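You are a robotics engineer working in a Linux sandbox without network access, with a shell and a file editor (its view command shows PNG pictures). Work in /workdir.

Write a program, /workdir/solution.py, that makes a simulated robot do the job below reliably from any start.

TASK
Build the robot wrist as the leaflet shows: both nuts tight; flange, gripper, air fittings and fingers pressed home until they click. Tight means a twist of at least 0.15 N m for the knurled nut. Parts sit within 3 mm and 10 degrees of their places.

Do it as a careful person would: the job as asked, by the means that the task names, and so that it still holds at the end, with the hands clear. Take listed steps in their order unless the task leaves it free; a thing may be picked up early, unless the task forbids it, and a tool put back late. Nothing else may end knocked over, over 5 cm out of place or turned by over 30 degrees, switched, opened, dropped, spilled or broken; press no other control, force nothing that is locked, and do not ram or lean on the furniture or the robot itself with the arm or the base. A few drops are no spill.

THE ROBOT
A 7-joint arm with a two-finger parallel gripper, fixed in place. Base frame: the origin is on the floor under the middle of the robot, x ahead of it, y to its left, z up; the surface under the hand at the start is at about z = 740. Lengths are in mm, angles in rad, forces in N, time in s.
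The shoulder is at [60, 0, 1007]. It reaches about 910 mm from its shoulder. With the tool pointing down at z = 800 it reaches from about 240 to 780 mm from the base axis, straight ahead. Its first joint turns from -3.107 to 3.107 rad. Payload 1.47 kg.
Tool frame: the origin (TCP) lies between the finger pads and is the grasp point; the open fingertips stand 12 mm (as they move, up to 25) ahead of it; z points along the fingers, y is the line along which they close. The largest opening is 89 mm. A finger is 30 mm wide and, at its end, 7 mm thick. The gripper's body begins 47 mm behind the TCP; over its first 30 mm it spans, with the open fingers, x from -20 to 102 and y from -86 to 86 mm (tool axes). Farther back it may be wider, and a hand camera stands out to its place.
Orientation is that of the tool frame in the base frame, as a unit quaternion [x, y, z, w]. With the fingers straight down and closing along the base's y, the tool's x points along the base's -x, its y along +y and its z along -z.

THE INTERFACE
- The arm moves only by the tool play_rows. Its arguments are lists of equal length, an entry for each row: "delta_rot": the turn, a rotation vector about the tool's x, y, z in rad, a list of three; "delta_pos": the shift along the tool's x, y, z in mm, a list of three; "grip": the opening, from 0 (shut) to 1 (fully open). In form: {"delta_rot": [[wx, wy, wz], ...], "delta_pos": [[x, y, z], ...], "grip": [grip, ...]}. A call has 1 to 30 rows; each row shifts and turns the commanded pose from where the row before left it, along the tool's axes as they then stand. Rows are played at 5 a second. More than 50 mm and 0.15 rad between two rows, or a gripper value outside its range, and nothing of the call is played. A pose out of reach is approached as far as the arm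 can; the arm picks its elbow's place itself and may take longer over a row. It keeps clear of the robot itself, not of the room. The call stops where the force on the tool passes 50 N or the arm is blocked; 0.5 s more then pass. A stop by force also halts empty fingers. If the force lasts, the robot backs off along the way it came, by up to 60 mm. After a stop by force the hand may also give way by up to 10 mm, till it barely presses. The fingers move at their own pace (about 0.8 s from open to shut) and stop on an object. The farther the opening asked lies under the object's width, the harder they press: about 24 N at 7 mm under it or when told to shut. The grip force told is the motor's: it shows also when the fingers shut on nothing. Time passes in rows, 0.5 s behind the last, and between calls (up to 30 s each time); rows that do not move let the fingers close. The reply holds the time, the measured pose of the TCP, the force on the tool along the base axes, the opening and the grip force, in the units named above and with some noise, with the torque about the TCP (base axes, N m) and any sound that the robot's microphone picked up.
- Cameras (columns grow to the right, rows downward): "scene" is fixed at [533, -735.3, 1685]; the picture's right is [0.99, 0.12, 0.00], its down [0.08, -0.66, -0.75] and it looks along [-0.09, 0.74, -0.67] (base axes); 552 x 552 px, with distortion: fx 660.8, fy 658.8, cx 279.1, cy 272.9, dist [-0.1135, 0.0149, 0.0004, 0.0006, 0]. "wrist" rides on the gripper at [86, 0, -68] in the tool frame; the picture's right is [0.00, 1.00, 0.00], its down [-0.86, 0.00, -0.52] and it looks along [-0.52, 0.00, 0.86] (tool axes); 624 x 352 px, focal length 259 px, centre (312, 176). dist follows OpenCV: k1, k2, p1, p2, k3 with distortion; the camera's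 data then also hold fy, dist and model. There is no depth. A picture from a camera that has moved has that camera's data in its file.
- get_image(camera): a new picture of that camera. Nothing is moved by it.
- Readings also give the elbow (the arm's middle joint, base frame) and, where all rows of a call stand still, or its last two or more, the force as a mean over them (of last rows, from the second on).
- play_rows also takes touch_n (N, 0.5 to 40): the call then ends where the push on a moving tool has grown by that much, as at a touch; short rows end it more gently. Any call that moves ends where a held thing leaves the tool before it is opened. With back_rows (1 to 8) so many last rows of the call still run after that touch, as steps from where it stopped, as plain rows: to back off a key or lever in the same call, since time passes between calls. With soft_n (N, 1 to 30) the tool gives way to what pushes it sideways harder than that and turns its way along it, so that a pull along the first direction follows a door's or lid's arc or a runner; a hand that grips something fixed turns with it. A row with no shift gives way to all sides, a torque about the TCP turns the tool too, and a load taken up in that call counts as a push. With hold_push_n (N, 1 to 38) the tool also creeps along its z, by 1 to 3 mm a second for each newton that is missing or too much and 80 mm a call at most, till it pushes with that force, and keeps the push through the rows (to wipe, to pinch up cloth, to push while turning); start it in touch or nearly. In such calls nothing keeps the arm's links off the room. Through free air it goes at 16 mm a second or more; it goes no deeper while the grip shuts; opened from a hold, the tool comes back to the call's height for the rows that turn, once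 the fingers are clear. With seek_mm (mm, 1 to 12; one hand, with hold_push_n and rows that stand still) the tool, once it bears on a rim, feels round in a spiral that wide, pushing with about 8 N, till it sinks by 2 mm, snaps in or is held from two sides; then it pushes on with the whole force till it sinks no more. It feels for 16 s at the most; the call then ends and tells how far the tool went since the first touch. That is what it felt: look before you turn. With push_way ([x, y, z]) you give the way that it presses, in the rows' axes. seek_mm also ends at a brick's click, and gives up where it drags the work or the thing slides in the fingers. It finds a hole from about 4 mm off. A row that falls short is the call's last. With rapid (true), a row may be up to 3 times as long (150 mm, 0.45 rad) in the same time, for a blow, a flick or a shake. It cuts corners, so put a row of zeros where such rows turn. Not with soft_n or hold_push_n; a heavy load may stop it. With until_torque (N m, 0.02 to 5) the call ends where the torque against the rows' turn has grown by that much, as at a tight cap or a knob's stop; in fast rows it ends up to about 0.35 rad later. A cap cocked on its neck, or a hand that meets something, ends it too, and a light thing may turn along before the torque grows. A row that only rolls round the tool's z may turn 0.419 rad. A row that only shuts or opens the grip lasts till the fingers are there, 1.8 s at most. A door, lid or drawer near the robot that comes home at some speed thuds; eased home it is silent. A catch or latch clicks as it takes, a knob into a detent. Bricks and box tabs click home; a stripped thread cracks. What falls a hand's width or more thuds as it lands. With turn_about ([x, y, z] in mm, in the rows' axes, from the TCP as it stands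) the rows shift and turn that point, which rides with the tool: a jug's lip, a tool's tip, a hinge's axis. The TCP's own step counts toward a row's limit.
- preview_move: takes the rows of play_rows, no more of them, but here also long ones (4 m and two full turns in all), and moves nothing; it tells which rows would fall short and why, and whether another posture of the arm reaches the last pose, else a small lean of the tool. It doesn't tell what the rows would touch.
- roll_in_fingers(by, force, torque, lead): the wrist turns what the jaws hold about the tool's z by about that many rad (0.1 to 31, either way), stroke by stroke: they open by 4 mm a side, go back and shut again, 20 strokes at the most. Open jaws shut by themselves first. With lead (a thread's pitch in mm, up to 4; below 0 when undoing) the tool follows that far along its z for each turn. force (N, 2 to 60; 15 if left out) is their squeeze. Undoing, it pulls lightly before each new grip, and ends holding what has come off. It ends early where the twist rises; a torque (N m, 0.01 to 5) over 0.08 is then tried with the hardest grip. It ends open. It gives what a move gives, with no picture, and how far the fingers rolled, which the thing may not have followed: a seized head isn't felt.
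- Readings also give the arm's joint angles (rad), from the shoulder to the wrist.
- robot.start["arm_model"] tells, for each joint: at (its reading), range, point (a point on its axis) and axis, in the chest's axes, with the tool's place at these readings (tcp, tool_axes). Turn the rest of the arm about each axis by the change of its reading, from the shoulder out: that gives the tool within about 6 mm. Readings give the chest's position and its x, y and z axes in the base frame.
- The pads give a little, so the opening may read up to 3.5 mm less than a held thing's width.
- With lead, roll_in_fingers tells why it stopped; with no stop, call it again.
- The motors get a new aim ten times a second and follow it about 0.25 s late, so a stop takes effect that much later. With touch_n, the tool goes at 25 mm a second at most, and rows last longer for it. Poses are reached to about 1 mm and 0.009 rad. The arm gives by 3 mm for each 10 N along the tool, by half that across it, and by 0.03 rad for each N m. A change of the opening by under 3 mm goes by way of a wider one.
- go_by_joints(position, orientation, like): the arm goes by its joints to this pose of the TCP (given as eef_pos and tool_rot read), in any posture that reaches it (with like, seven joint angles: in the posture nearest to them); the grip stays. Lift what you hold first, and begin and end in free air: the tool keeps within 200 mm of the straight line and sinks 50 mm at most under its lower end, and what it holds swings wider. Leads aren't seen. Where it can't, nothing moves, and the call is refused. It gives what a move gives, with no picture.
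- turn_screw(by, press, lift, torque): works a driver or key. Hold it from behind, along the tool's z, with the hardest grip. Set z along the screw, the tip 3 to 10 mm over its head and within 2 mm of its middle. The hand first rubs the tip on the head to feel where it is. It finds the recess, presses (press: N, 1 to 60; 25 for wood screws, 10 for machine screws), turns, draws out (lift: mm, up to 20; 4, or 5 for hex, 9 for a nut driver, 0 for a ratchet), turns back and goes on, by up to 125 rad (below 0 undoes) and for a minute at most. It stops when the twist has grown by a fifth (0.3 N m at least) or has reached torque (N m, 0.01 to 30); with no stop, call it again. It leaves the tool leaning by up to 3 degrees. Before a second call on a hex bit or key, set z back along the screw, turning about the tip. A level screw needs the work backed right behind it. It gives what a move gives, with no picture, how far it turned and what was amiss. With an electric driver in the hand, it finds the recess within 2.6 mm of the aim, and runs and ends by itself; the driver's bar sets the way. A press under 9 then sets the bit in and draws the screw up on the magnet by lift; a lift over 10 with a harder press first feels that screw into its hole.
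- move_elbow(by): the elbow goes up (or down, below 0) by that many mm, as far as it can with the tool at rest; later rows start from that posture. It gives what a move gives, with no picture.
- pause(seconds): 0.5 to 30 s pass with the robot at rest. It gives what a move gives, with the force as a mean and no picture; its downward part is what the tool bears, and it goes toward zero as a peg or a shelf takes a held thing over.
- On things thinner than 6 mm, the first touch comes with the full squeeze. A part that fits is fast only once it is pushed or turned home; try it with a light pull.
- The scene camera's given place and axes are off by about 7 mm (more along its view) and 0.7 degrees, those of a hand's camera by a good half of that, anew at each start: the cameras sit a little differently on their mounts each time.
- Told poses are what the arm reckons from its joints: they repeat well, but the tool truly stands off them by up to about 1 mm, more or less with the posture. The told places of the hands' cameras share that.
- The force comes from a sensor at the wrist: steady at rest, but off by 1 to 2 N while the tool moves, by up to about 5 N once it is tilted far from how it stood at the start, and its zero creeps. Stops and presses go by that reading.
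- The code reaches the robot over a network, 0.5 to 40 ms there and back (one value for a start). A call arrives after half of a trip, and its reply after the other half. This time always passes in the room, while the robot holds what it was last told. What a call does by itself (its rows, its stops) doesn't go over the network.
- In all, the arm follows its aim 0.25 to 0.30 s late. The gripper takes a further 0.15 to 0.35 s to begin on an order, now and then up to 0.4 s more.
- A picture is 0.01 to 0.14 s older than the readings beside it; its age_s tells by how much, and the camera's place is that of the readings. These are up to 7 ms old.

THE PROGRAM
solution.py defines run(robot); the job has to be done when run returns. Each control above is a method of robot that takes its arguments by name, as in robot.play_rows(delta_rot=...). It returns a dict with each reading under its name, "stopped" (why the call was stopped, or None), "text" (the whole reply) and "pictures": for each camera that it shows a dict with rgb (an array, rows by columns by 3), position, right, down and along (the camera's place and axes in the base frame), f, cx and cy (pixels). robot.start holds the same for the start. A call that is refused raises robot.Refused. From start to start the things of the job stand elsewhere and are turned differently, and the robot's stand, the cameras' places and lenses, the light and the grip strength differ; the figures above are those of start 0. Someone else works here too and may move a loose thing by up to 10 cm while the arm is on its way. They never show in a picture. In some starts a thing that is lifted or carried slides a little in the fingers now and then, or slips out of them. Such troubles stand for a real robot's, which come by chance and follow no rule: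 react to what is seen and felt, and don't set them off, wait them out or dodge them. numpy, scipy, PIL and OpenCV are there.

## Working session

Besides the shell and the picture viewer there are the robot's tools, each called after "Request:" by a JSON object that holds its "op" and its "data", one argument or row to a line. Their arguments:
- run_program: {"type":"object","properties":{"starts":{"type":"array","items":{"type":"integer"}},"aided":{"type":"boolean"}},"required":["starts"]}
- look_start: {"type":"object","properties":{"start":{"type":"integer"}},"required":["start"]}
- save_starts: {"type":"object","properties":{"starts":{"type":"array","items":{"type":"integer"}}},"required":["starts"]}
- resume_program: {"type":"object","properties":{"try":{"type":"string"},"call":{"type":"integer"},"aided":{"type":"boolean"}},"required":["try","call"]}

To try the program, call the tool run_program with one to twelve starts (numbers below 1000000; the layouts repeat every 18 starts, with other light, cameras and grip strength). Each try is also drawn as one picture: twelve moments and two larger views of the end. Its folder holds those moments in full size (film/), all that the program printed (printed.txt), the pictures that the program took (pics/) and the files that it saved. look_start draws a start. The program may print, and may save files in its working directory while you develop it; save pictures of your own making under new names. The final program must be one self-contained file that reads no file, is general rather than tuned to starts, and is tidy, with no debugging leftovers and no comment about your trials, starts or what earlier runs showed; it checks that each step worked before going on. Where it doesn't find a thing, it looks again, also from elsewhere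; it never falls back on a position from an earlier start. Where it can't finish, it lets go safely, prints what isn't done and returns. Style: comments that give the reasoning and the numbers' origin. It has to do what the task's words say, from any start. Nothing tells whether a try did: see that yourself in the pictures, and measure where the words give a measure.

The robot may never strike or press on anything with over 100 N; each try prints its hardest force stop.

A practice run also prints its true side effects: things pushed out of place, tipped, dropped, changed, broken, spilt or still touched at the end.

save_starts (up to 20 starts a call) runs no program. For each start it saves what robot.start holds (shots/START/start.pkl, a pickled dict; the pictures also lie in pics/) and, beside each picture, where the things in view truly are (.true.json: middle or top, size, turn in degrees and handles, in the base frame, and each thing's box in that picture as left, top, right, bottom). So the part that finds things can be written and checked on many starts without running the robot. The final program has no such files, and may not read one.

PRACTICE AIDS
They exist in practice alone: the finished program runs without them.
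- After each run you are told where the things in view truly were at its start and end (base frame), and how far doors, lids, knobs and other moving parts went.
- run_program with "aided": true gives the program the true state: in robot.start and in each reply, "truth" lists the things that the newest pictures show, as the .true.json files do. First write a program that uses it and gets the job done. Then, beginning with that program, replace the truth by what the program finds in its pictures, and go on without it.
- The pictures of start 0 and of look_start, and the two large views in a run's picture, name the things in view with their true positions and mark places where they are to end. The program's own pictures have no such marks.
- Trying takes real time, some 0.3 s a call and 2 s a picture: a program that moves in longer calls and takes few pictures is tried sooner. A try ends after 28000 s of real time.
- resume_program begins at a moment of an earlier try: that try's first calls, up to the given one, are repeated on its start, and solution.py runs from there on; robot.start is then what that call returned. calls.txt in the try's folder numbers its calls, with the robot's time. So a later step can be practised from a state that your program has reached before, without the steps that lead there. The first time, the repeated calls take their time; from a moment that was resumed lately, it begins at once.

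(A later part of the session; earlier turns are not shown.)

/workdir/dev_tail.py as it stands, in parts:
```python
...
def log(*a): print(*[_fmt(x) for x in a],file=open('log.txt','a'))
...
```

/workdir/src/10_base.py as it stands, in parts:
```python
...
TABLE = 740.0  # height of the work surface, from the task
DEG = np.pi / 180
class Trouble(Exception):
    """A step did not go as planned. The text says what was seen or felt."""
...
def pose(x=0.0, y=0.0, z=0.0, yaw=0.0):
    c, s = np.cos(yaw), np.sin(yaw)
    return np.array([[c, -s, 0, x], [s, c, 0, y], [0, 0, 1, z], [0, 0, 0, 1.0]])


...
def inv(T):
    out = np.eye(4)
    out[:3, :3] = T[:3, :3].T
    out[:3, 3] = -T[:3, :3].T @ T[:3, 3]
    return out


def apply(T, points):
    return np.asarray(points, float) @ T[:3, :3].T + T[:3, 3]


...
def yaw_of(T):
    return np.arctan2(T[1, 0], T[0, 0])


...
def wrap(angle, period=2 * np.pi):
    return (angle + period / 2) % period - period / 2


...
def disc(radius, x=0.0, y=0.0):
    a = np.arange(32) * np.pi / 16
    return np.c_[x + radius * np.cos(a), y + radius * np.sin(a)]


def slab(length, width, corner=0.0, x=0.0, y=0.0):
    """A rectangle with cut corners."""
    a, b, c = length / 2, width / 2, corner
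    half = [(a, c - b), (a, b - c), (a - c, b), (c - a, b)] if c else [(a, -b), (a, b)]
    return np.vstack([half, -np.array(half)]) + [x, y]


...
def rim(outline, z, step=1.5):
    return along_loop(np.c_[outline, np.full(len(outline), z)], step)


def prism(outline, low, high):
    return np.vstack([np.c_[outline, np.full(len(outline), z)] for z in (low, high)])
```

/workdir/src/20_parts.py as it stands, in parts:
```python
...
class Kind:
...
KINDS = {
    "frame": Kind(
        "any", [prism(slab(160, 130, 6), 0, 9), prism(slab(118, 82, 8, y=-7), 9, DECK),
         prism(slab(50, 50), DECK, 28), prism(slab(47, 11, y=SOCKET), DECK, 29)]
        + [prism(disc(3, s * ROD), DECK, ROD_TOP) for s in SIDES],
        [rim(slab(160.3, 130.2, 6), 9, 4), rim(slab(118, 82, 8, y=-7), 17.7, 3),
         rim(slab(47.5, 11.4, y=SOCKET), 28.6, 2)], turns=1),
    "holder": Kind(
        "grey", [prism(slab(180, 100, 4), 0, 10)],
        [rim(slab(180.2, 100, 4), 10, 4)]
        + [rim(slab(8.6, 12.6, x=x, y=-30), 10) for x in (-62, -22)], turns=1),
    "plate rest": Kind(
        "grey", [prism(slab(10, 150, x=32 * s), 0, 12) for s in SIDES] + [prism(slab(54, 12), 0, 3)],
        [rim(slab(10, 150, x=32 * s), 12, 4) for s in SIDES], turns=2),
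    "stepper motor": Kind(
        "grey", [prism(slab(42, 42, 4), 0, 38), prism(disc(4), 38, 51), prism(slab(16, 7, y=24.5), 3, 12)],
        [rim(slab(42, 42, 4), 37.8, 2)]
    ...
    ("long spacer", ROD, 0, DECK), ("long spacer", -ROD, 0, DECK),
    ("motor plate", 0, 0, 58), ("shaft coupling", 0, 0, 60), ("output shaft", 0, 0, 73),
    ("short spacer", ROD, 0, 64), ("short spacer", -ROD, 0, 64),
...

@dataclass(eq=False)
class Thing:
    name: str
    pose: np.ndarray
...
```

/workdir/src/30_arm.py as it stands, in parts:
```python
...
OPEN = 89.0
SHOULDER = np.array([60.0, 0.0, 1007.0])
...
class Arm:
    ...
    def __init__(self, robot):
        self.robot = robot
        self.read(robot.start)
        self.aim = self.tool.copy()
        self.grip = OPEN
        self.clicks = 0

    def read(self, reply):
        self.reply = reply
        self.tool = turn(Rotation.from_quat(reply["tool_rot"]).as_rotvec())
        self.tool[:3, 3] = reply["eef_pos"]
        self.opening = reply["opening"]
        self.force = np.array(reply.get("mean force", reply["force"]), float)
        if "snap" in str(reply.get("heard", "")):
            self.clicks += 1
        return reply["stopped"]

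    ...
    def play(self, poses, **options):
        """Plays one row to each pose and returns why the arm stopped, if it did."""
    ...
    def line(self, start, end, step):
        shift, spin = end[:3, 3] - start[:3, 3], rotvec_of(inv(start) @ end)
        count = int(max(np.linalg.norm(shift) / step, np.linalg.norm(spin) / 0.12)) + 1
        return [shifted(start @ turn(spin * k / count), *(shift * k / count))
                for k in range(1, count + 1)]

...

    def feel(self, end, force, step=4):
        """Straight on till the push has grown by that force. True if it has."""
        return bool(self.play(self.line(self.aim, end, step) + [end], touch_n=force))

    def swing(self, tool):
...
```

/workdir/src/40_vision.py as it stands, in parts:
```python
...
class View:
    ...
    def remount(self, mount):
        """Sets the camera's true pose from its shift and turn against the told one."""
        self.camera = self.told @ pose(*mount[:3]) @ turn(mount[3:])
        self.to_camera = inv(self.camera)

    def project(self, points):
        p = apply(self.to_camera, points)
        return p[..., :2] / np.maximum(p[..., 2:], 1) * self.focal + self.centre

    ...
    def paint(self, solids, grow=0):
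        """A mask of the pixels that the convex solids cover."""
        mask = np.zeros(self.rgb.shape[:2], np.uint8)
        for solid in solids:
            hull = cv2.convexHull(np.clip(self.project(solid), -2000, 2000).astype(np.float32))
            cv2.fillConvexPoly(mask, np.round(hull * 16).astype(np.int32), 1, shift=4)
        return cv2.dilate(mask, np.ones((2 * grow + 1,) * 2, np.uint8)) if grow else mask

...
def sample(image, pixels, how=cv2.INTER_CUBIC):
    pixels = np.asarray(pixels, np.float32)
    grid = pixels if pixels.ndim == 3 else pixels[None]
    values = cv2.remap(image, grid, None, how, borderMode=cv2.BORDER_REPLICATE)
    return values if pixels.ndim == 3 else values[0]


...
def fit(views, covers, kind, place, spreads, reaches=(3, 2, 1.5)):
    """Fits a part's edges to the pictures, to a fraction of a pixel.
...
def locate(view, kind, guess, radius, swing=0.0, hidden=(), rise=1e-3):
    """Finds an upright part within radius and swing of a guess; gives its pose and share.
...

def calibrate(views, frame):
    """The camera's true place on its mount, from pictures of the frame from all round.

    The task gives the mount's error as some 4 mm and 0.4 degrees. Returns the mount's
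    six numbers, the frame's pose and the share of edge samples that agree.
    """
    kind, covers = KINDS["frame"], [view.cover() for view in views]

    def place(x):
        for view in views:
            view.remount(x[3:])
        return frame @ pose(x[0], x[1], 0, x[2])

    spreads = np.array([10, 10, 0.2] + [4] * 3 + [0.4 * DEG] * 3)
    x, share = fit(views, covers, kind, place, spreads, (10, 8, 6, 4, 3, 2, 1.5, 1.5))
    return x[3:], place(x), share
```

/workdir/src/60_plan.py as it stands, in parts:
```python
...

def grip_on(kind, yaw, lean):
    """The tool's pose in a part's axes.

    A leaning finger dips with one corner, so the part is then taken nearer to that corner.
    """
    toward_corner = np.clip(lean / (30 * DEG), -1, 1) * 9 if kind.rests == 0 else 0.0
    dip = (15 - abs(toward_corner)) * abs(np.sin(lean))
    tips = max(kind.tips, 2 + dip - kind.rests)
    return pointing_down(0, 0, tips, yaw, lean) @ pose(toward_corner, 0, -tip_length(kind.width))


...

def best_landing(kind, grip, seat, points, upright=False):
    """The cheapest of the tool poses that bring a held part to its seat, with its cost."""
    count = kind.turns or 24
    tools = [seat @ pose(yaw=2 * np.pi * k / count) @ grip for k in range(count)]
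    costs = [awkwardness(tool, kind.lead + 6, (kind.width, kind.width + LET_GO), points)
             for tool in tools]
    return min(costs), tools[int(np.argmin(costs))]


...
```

View /workdir/tmp/b.png

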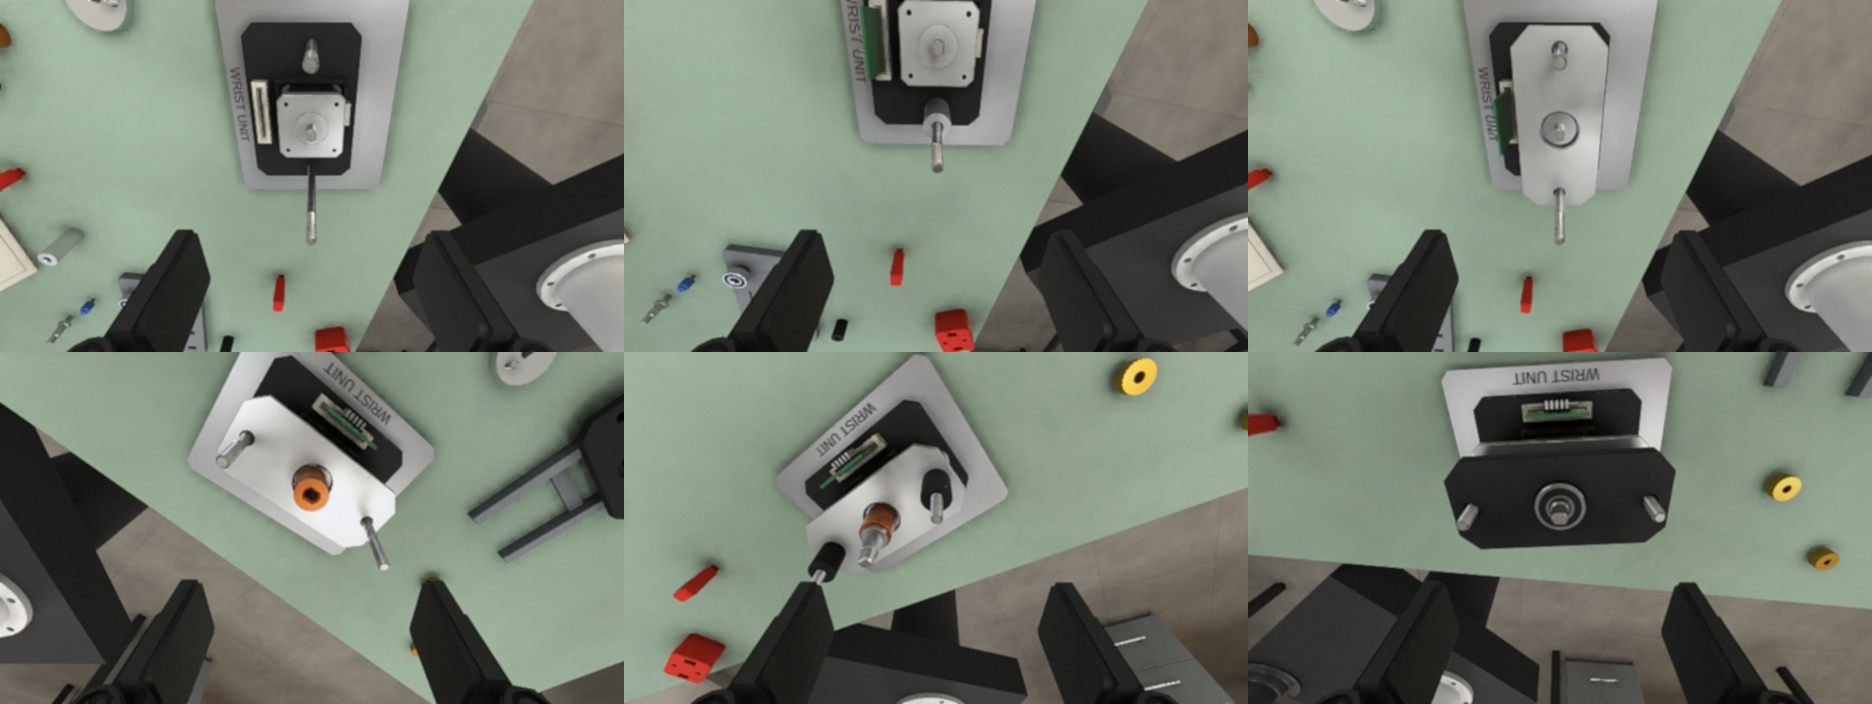

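```bash
cd /workdir && mkdir -p old && cp -r src old/src1 && python3 - <<'EOF'
s=open('src/40_vision.py').read()
a=s.index('def calibrate(views, frame):')
s=s[:a]+'''def settle(views, kind, guess, load=()):
    """Refines a rough pose of a large thing in many pictures, trying half a turn as well.

    The load is what stands on it, posed in its axes. Gives the pose and its share.
    """
    results = []
    for start in (guess, guess @ pose(yaw=np.pi)):
        hidden = [apply(start, solid) for thing in load for solid in thing.solids()]
        x, share = fit(views, [view.cover(hidden) for view in views], kind,
                       lambda x: start @ pose(x[0], x[1], 0, x[2]), (5, 5, 0.1), (5, 3, 2, 1.5))
        results.append((start @ pose(x[0], x[1], 0, x[2]), share))
    return max(results, key=lambda result: result[1])


def calibrate(close, far, guess):
    """The camera's true place on its mount, from pictures of the frame from all round.

    The task gives the mount's error as some 4 mm, more along the view, and 0.4 degrees.
    Returns the mount's six numbers and the share of edge samples that agree with them.
    """
    kind = KINDS["frame"]

    def alone(view, yaw):
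        return max((locate(view, kind, guess @ pose(z=z, yaw=yaw), 24, 6 * DEG, rise=8)
                    for z in (-12, 0, 12)), key=lambda result: result[1])

    found = max(([alone(view, yaw) for view in close] for yaw in (0, np.pi)),
                key=lambda results: sum(share for _, share in results))
    # Each picture by itself misplaces the frame by the camera's shift, which turns with
    # the hand. That gives a first value of the shift and of the frame's true place.
    rows = np.vstack([share ** 2 * np.c_[np.eye(3)[:, :2], -view.told[:3, :3], T[:3, 3] - [0, 0, TABLE]]
                      for view, (T, share) in zip(close, found)])
    first = np.linalg.lstsq(rows[:, :5], rows[:, 5], rcond=None)[0]
    frame = pose(*first[:2], TABLE, yaw_of(max(found, key=lambda result: result[1])[0]))
    mount, views = np.r_[first[2:], 0, 0, 0], close + far

    def place(x):
        for view in views:
            view.remount(mount + x[3:])
        return frame @ pose(x[0], x[1], 0, x[2])

    x, share = fit(views, [view.cover() for view in views], kind, place,
                   [5, 5, 0.1] + [4] * 3 + [0.4 * DEG] * 3, (5, 4, 3, 2, 1.5, 1.5))
    return mount + x[3:], share


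def as_one(view, things):
    """Upright things as one kind, with those of their edges that the others don't hide."""
    rims = []
    for thing in things:
        edges = view.edges(thing.kind, thing.pose)
        points = apply(thing.pose, edges[:, :3])
        level = thing.pose[2, 3] + thing.kind.rims[:, 2].min()
        over = [np.maximum(solid, [-np.inf, -np.inf, level]) for other in things if other is not thing
                for solid in other.solids() if solid[:, 2].max() > level + 1]
        seen = sample(view.paint(over, grow=2), view.project(points), cv2.INTER_NEAREST) == 0
        own = inv(things[0].pose) @ thing.pose
        rims.append(np.c_[apply(own, edges[:, :3]), edges[:, 3:] @ own[:3, :3].T][seen])
    return Kind("any", things[0].kind.solids, rims, turns=1)


def face_plug(views, motor):
    """The motor's pose, turned by quarters till its model's plug lies on the real one.

    The plug is cream, and on the three other sides the green table shows in its place.
    """
    plug = [(x, y, 12) for x in (-5, 0, 5) for y in (24, 26)]
    body = apply(motor, KINDS["stepper motor"].solids[0])
    covers = [view.cover() | view.paint([body], grow=1) for view in views]

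    def greenness(T):
        values = []
        for view, cover in zip(views, covers):
            at = view.project(apply(T, plug))
            values += list(sample(view.tones, at)[sample(cover, at, cv2.INTER_NEAREST) == 0, 1])
        return np.mean(values) if values else np.inf

    log("   plug", np.array([greenness(motor @ pose(yaw=k * np.pi / 2)) for k in range(4)]))
    return min((motor @ pose(yaw=k * np.pi / 2) for k in range(4)), key=greenness)


'''
open('src/40_vision.py','w').write(s)
EOF
cat > src/50_survey.py <<'EOF'
# ------------------------------------------------------------------- surveying the table

CELL = 2.0    # mm to a cell of the chart
BORDER = 30   # the scene camera's errors move the table's outline by up to this much
# The way in which a colour differs from the table's, in the plane of log(R/G), log(B/G).
HUES = {"grey": 45, "red": -3, "orange": -36, "yellow": -68, "blue": 115, "green": -150}


@dataclass
class Table:
    front: np.ndarray  # the middle of its front edge: x leads across it, y along it
    depth: float
    length: float


def find_table(picture):
    """The rectangle round the green in the scene camera's picture."""
    r, g, b = cv2.split(np.log(cv2.GaussianBlur(np.float32(picture["rgb"]), (0, 0), 1) + 12))
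    green = (g - (r + b) / 2 > 0.06) & (g > np.maximum(r, b)) & (g > 4)
    green = cv2.morphologyEx(green.astype(np.uint8), cv2.MORPH_OPEN, np.ones((7, 7)))
    if green.mean() < 0.03:
        raise Trouble("the table is not in sight")
    _, labels, stats, _ = cv2.connectedComponentsWithStats(green)
    areas = stats[1:, cv2.CC_STAT_AREA]
    pixels = np.argwhere(np.isin(labels, 1 + np.flatnonzero(areas > 0.1 * areas.max())))[:, ::-1]
    lens = np.array([[picture["f"], 0, picture["cx"]],
                     [0, picture.get("fy", picture["f"]), picture["cy"]], [0, 0, 1]])
    xy = cv2.undistortPoints(cv2.convexHull(np.float32(pixels)), lens,
                             np.array(picture.get("dist", [0] * 5), float))[:, 0]
    rays = np.c_[xy, np.ones(len(xy))] @ [picture["right"], picture["down"], picture["along"]]
    eye = np.array(picture["position"])
    points = eye + rays * (TABLE - eye[2]) / rays[:, 2:]
    middle, sides, angle = cv2.minAreaRect(np.float32(points[:, :2]))
    T = pose(*middle, TABLE, angle * DEG + (np.pi / 2 if sides[0] > sides[1] else 0))
    if apply(inv(T), SHOULDER)[0] > 0:
        T = T @ pose(yaw=np.pi)
    return Table(T @ pose(-min(sides) / 2), min(sides), max(sides))


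def off_table(view):
    """How each pixel's two hue values and brightness differ from the bare table's near it.

    The table is a pale but very even green. The second result marks where it is
    overexposed, and bare metal with it. None if there is too little table.
    """
    rgb = cv2.GaussianBlur(view.rgb.astype(np.float32), (0, 0), 0.7)
    r, g, b = cv2.split(np.log(rgb + 12))
    tones, clipped = cv2.merge([r - g, b - g, (r + g + b) / 3]), rgb[..., 1] > 249
    greenish = (g - (r + b) / 2 > 0.06) & (g > 4.3) & ~clipped
    if greenish.mean() < 0.02:
        return None
    tones -= np.median(tones[greenish], 0)
    bare = greenish & (np.abs(tones) < [0.05, 0.05, 0.3]).all(2)
    glare = clipped & (np.percentile(rgb[bare, 1], 95) > 240) & (rgb.min(2) > 180)

    def near(image, mask):
        blurred = [cv2.GaussianBlur(np.float32(i), (0, 0), 15) for i in (image * mask, mask)]
        return blurred[0] / (blurred[1] + 0.02)

    return cv2.merge([tone - near(tone, mask)
                      for tone, mask in zip(cv2.split(tones), (bare, bare, bare | glare))]), glare


def crop(image, corner, size):
    """A square cut from the image, filled up with zeros beyond its border."""
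    return cv2.warpAffine(image, np.c_[np.eye(2), -corner], (size, size), flags=cv2.INTER_NEAREST)


@dataclass
class Layer:
    """One picture laid onto the table's surface."""
    eye: np.ndarray
    tones: np.ndarray   # against the bare table's
    filled: np.ndarray  # 0 for bare table, 1 for a thing
    open: np.ndarray    # 1 where the picture tells something that is not yet explained

    def evidence(self, colour):
        """For each cell: 1 for that colour, 0 for another or none, -1 for bare table."""
        a, b, light = cv2.split(self.tones)
        size, dark = np.hypot(a, b), np.clip((-0.45 - light) / 0.4, 0, 1)
        if colour in ("any", "black"):
            match = dark * (size < 0.25) if colour == "black" else 1.0
        else:
            off = np.abs(wrap(np.arctan2(b, a) - HUES[colour] * DEG)) / DEG
            match = ((size < 0.25) * (1 - 0.5 * dark) if colour == "grey"
                     else np.clip((28 - off) / 16, 0, 1) * (size > 0.1))
        return np.float32((self.filled * match - (1 - self.filled)) * self.open)


class Chart:
    """Pictures from several places, laid onto the table's surface.

    In each layer a thing shows as the shadow that it would cast from the camera. It
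    stands where these shadows overlap, and their lengths tell its height.
    """

    def __init__(self, views, table):
        self.axes = table.front @ pose(-BORDER, -table.length / 2 - BORDER)
        self.size = tuple(int((side + 2 * BORDER) / CELL) for side in (table.depth, table.length))
        floor = self.place(np.dstack(np.meshgrid(*map(np.arange, self.size))))
        self.layers, votes = [], np.zeros(floor.shape[:2])
        for view in views:
            tones, glare = off_table(view) or (None, None)
            if tones is None:
                continue
            pixels = np.clip(view.project(floor), -10, 1000)
            tones = sample(tones, pixels, cv2.INTER_LINEAR)
            seen = sample(view.cover(), pixels, cv2.INTER_NEAREST) == 0
            glare = sample(np.uint8(glare), pixels, cv2.INTER_NEAREST) > 0
            # Bare metal differs from the table by 0.15 in hue. Where it mirrors the table
            # it is only darker, by some 0.25; soft shade reaches 0.1.
            hue, shade = np.hypot(tones[..., 0], tones[..., 1]), np.abs(tones[..., 2]) - 0.07
            filled = np.minimum(1, np.hypot(hue / 0.09, np.maximum(0, shade) / 0.18))
            votes += seen * np.where(glare, 0.5, np.sign(0.4 - filled))
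            self.layers.append(Layer(view.camera[:3, 3], tones, filled, np.uint8(seen & ~glare)))
        bare = cv2.morphologyEx(np.uint8(votes > 0), cv2.MORPH_OPEN, np.ones((9, 9)))
        if not bare.any():
            raise Trouble("the table is not in sight")
        top = cv2.fillConvexPoly(0 * bare, cv2.convexHull(cv2.findNonZero(bare)), 1)
        self.top = cv2.erode(top, np.ones((7, 7)))
        for layer in self.layers:
            layer.open &= self.top

    def cell(self, points):
        return apply(inv(self.axes), points)[..., :2] / CELL

    def place(self, cells):
        return self.axes[:3, 3] + np.asarray(cells, float) * CELL @ self.axes[:3, :2].T

    def lifted(self, layer, image, height):
        """An image of the layer as it would be had it been laid onto a plane so high."""
        scale = 1 - height / (layer.eye[2] - TABLE)
        lift = np.c_[scale * np.eye(2), (1 - scale) * self.cell(layer.eye)]
        return cv2.warpAffine(np.float32(image), lift, self.size)

    def taken(self, height=7.0):
        """Cells at that height that all pictures show filled by something not yet explained."""
        total, count, least = 0, 0, 1
        for layer in self.layers:
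            filled = self.lifted(layer, layer.filled, height)
            seen = self.lifted(layer, layer.open, height) > 0.5
            total, count = total + filled * seen, count + seen
            least = np.minimum(least, filled + 1 - seen)
        return np.uint8((total > 0.5 * count) & (least > 0.2))

    def shadow(self, layer, solids, corner, size):
        eye, mask = layer.eye, np.zeros(size[::-1], np.uint8)
        for solid in solids:
            cast = eye + (solid - eye) * (TABLE - eye[2]) / np.minimum(solid[:, 2:] - eye[2], -30)
            hull = cv2.convexHull(np.float32(self.cell(cast) - corner))
            cv2.fillConvexPoly(mask, np.int32(np.round(hull * 16)), 1, shift=4)
        return mask

    def account_for(self, solids, margin):
        """Takes what the solids hide out of the chart, and their shade within the margin."""
        solids = [np.vstack([solid, solid * [1, 1, 0] + [0, 0, TABLE]]) for solid in solids]
        ring = cv2.getStructuringElement(cv2.MORPH_ELLIPSE, (2 * int(margin / CELL) + 1,) * 2)
        for layer in self.layers:
            layer.open &= 1 - cv2.dilate(self.shadow(layer, solids, 0, self.size), ring)

    def find_flat(self, colour, height, outline, yaws, around=None):
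        """Where a large level face of that colour lies, with bare table around it if given.

        Gives the pose on the table, and the share of the face that the pictures bear out.
        """
        total = sum(self.lifted(layer, layer.evidence(colour), height) for layer in self.layers)
        count = sum(self.lifted(layer, layer.open, height) for layer in self.layers)
        evidence = total / np.maximum(count, 1)
        half = int(np.linalg.norm(outline if around is None else around, axis=1).max() / CELL) + 1
        best = (-np.inf, None)
        for yaw in yaws:
            template = np.zeros((2 * half + 1,) * 2, np.float32)
            for polygon, value in ((around, -1), (outline, 1)):
                if polygon is not None:
                    corners = polygon @ pose(yaw=yaw)[:2, :2].T / CELL + half
                    cv2.fillConvexPoly(template, np.int32(np.round(corners * 16)), value, shift=4)
            gains = cv2.filter2D(evidence, -1, template, borderType=cv2.BORDER_CONSTANT)
            _, gain, _, at = cv2.minMaxLoc(gains / np.abs(template).sum())
            if gain > best[0]:
                best = (gain, self.axes @ pose(at[0] * CELL, at[1] * CELL, 0, yaw))
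        return best[1], best[0]

    def find_large(self, name):
        """The frame, the holder or a plate, by the top of its first solid; None if it isn't there."""
        kind = KINDS[name]
        face = np.split(kind.solids[0], 2)[1]
        T, share = self.find_flat(kind.colour, kind.rests + face[0, 2], face[:, :2],
                                  np.arange(0, 180, 3) * DEG)
        log("   large", name, T, share)
        return Thing(name, T @ pose(z=kind.rests)) if share > 0.3 else None

    def find_leaflet(self):
        """The leaflet, by its foot: a long straight edge with bare table before it."""
        T, share = self.find_flat("any", 0, slab(40, 420, x=20), np.arange(-60, 60, 1.5) * DEG,
                                  around=slab(44, 430, x=2))
        log("   leaflet", T, share)
        return Thing("leaflet", T) if share > 0.5 else None

    def match(self, name, stance, spot, radius):
        """Where near the spot such a thing explains the pictures best.

        Gives the evidence that it covers, that as a share of all it covers, and the thing.
        """
        kind = KINDS[name]
        points = apply(stance, np.vstack(kind.solids))
        size = np.linalg.norm(points[:, :2], axis=1).max()
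        slack, half = int(radius / CELL) + 1, int((size + 1.3 * points[:, 2].max()) / CELL) + 2
        middle = np.round(self.cell(spot))
        corner, span = middle - half - slack, 2 * (half + slack) + 1
        layers = [Layer(layer.eye, *(crop(i, corner, span) for i in (layer.tones, layer.filled, layer.open)))
                  for layer in self.layers]
        layers = [(layer, layer.evidence(kind.colour)) for layer in layers if layer.open.any()]
        repeats = kind.turns if stance[2, 2] > 0.99 else 1
        count = int(2 * np.pi * size / 5 / repeats) if repeats else 1
        best = (-np.inf, None)
        for yaw in np.arange(count) * 2 * np.pi / count / max(repeats, 1):
            thing = Thing(name, pose(*self.place(middle), yaw) @ stance)
            solids, gains = thing.solids(), np.zeros((2 * slack + 1,) * 2, np.float32)
            for layer, evidence in layers:
                mask = self.shadow(layer, solids, middle - half, (2 * half + 1,) * 2)
                gains += cv2.matchTemplate(evidence, np.float32(mask), cv2.TM_CCORR)
            _, gain, _, at = cv2.minMaxLoc(gains)
            if gain > best[0]:
                best = (gain, Thing(name, pose(*self.place(middle + at - slack), yaw) @ stance))
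        gain, thing = best
        solids = thing.solids()
        area = sum((self.shadow(layer, solids, corner, (span, span)) & layer.open).sum() for layer, _ in layers)
        return gain, gain / max(area, 1), thing

    def find_small(self, names):
        """Explains what is left on the table by the named things, the thickest patch first.

        Gives the things that it found, and the best guesses at the patches left over.
        """
        trials, guesses = [], []
        for patch in range(len(names) + 20):
            depth = cv2.distanceTransform(self.taken(), cv2.DIST_L2, 5) * CELL
            _, thickness, _, cell = cv2.minMaxLoc(depth)
            if thickness < 3:
                break
            spot, matches = self.place(cell), []
            for name in sorted(set(names)):
                size = np.abs(np.vstack(KINDS[name].solids)[:, :2]).max()
                if 0.5 * thickness < size < 6 * thickness:
                    matches.append(self.match(name, pose(), spot, 8 + 0.8 * size))
            matches = [(gain * share, share, thing) for gain, share, thing in matches if share > 0.25]
            if matches:
                most, surety, thing = max(matches, key=lambda m: m[0])
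                trials += [(share * worth / most, patch, t) for worth, share, t in matches]
                if surety > 0.5:
                    guesses.append((patch, thing))
                self.account_for(thing.solids(), 12 if thickness > 20 else 6)
            self.account_for([prism(disc(thickness, *spot[:2]), TABLE, TABLE + 7)], 4)
        names, found = list(names), {}
        for score, patch, thing in sorted(trials, key=lambda t: -t[0]):
            if thing.name in names and patch not in found and score > 0.15:
                thing.share = score  # dev
                found[patch] = thing
                names.remove(thing.name)
        return list(found.values()), [thing for patch, thing in guesses if patch not in found]


EOF
python3 - <<'EOF'
s=open('/workdir/src/20_parts.py').read()
s=s.replace('''    "holder": Kind(
        "grey", [prism(slab(180, 100, 4), 0, 10)],
        [rim(slab(180.2, 100, 4), 10, 4)]
        + [rim(slab(8.6, 12.6, x=x, y=-30), 10) for x in (-62, -22)], turns=1),
''','''    "holder": Kind(
        "grey", [prism(slab(180, 100, 4), 0, 10)],
        [rim(slab(180.2, 100, 4), 10, 4)]
        + [rim(slab(8.6, 12.6, x=x, y=-30), 10, 1) for x in (-62, -22)], turns=1),
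    # An A3 sheet that leans back by 28 degrees against its prop; the origin is at its foot.
    "leaflet": Kind(
        "any", [np.vstack([rim(slab(200, 420, x=100), 0, 60)[:, :3], rim(slab(4, 420, x=140), 265, 42)[:, :3]])],
        [np.zeros((0, 6))], turns=1),
''')
s=s.replace('''[np.vstack([rim(slab(200, 420, x=100), 0, 60)[:, :3], rim(slab(4, 420, x=140), 265, 42)[:, :3]])],''','''[np.c_[np.vstack([slab(200, 420, x=100), slab(4, 420, x=140)]), [0] * 4 + [265] * 4]],''')
s=s.replace('("shaft coupling", 0, 0, 60)','("shaft coupling", 0, 0, 59)').replace('136)','135)').replace('133)','134)')
s=s.replace('''

@dataclass(eq=False)''','''# Two parts wait on the holder, in its axes: the board in a slot, the bearing on a peg.
ON_HOLDER = {"driver board": pose(0, 28, 4), "ball bearing": pose(62, 30, 19)}
PLATES = ("bearing plate", "motor plate")


@dataclass(eq=False)''')
open('/workdir/src/20_parts.py','w').write(s)

s=open('/workdir/src/30_arm.py').read()
s=s.replace('''        self.robot = robot
        self.read(robot.start)
        self.aim = self.tool.copy()
        self.grip = OPEN
        self.clicks = 0
''','''        self.robot = robot
        self.latched = 0  # catches heard to snap shut, less those heard to pop open
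        self.read(robot.start)
        self.aim = self.tool.copy()
        self.grip = OPEN
''').replace('''        if "snap" in str(reply.get("heard", "")):
            self.clicks += 1
''','''        heard = str(reply.get("heard", ""))
        self.latched += heard.count("snap") - heard.count("pop")
''')
s=s.replace('''    def feel(self, end, force, step=4):
        """Straight on till the push has grown by that force. True if it has."""
        return bool(self.play(self.line(self.aim, end, step) + [end], touch_n=force))
''','''    def feel(self, force, *legs):
        """Along the legs till the push has grown by that force. True if it has.

        A leg is a pose and the length of a row on the way to it. The arm stops a good
        row late, so short rows make a soft touch.
        """
        path, start = [], self.aim
        for end, step in legs:
            path += self.line(start, end, step)
            start = end
        return bool(self.play(path + [start], touch_n=force))
''')
open('/workdir/src/30_arm.py','w').write(s)

s=open('/workdir/src/60_plan.py').read()
s=s.replace('''def grip_on(kind, yaw, lean):''','''def grip_on(thing, yaw, lean):''').replace('''    toward_corner = np.clip(lean / (30 * DEG), -1, 1) * 9 if kind.rests == 0 else 0.0
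''','''    kind, raised = thing.kind, thing.pose[2, 3] - TABLE
    toward_corner = np.clip(lean / (30 * DEG), -1, 1) * 9 if raised < 2 else 0.0
''').replace("2 + dip - kind.rests","2 + dip - raised").replace("grip_on(kind, yaw, lean)","grip_on(thing, yaw, lean)").replace("points, upright=False)","points)")
open('/workdir/src/60_plan.py','w').write(s)
EOF
```

```text
(no output)
```

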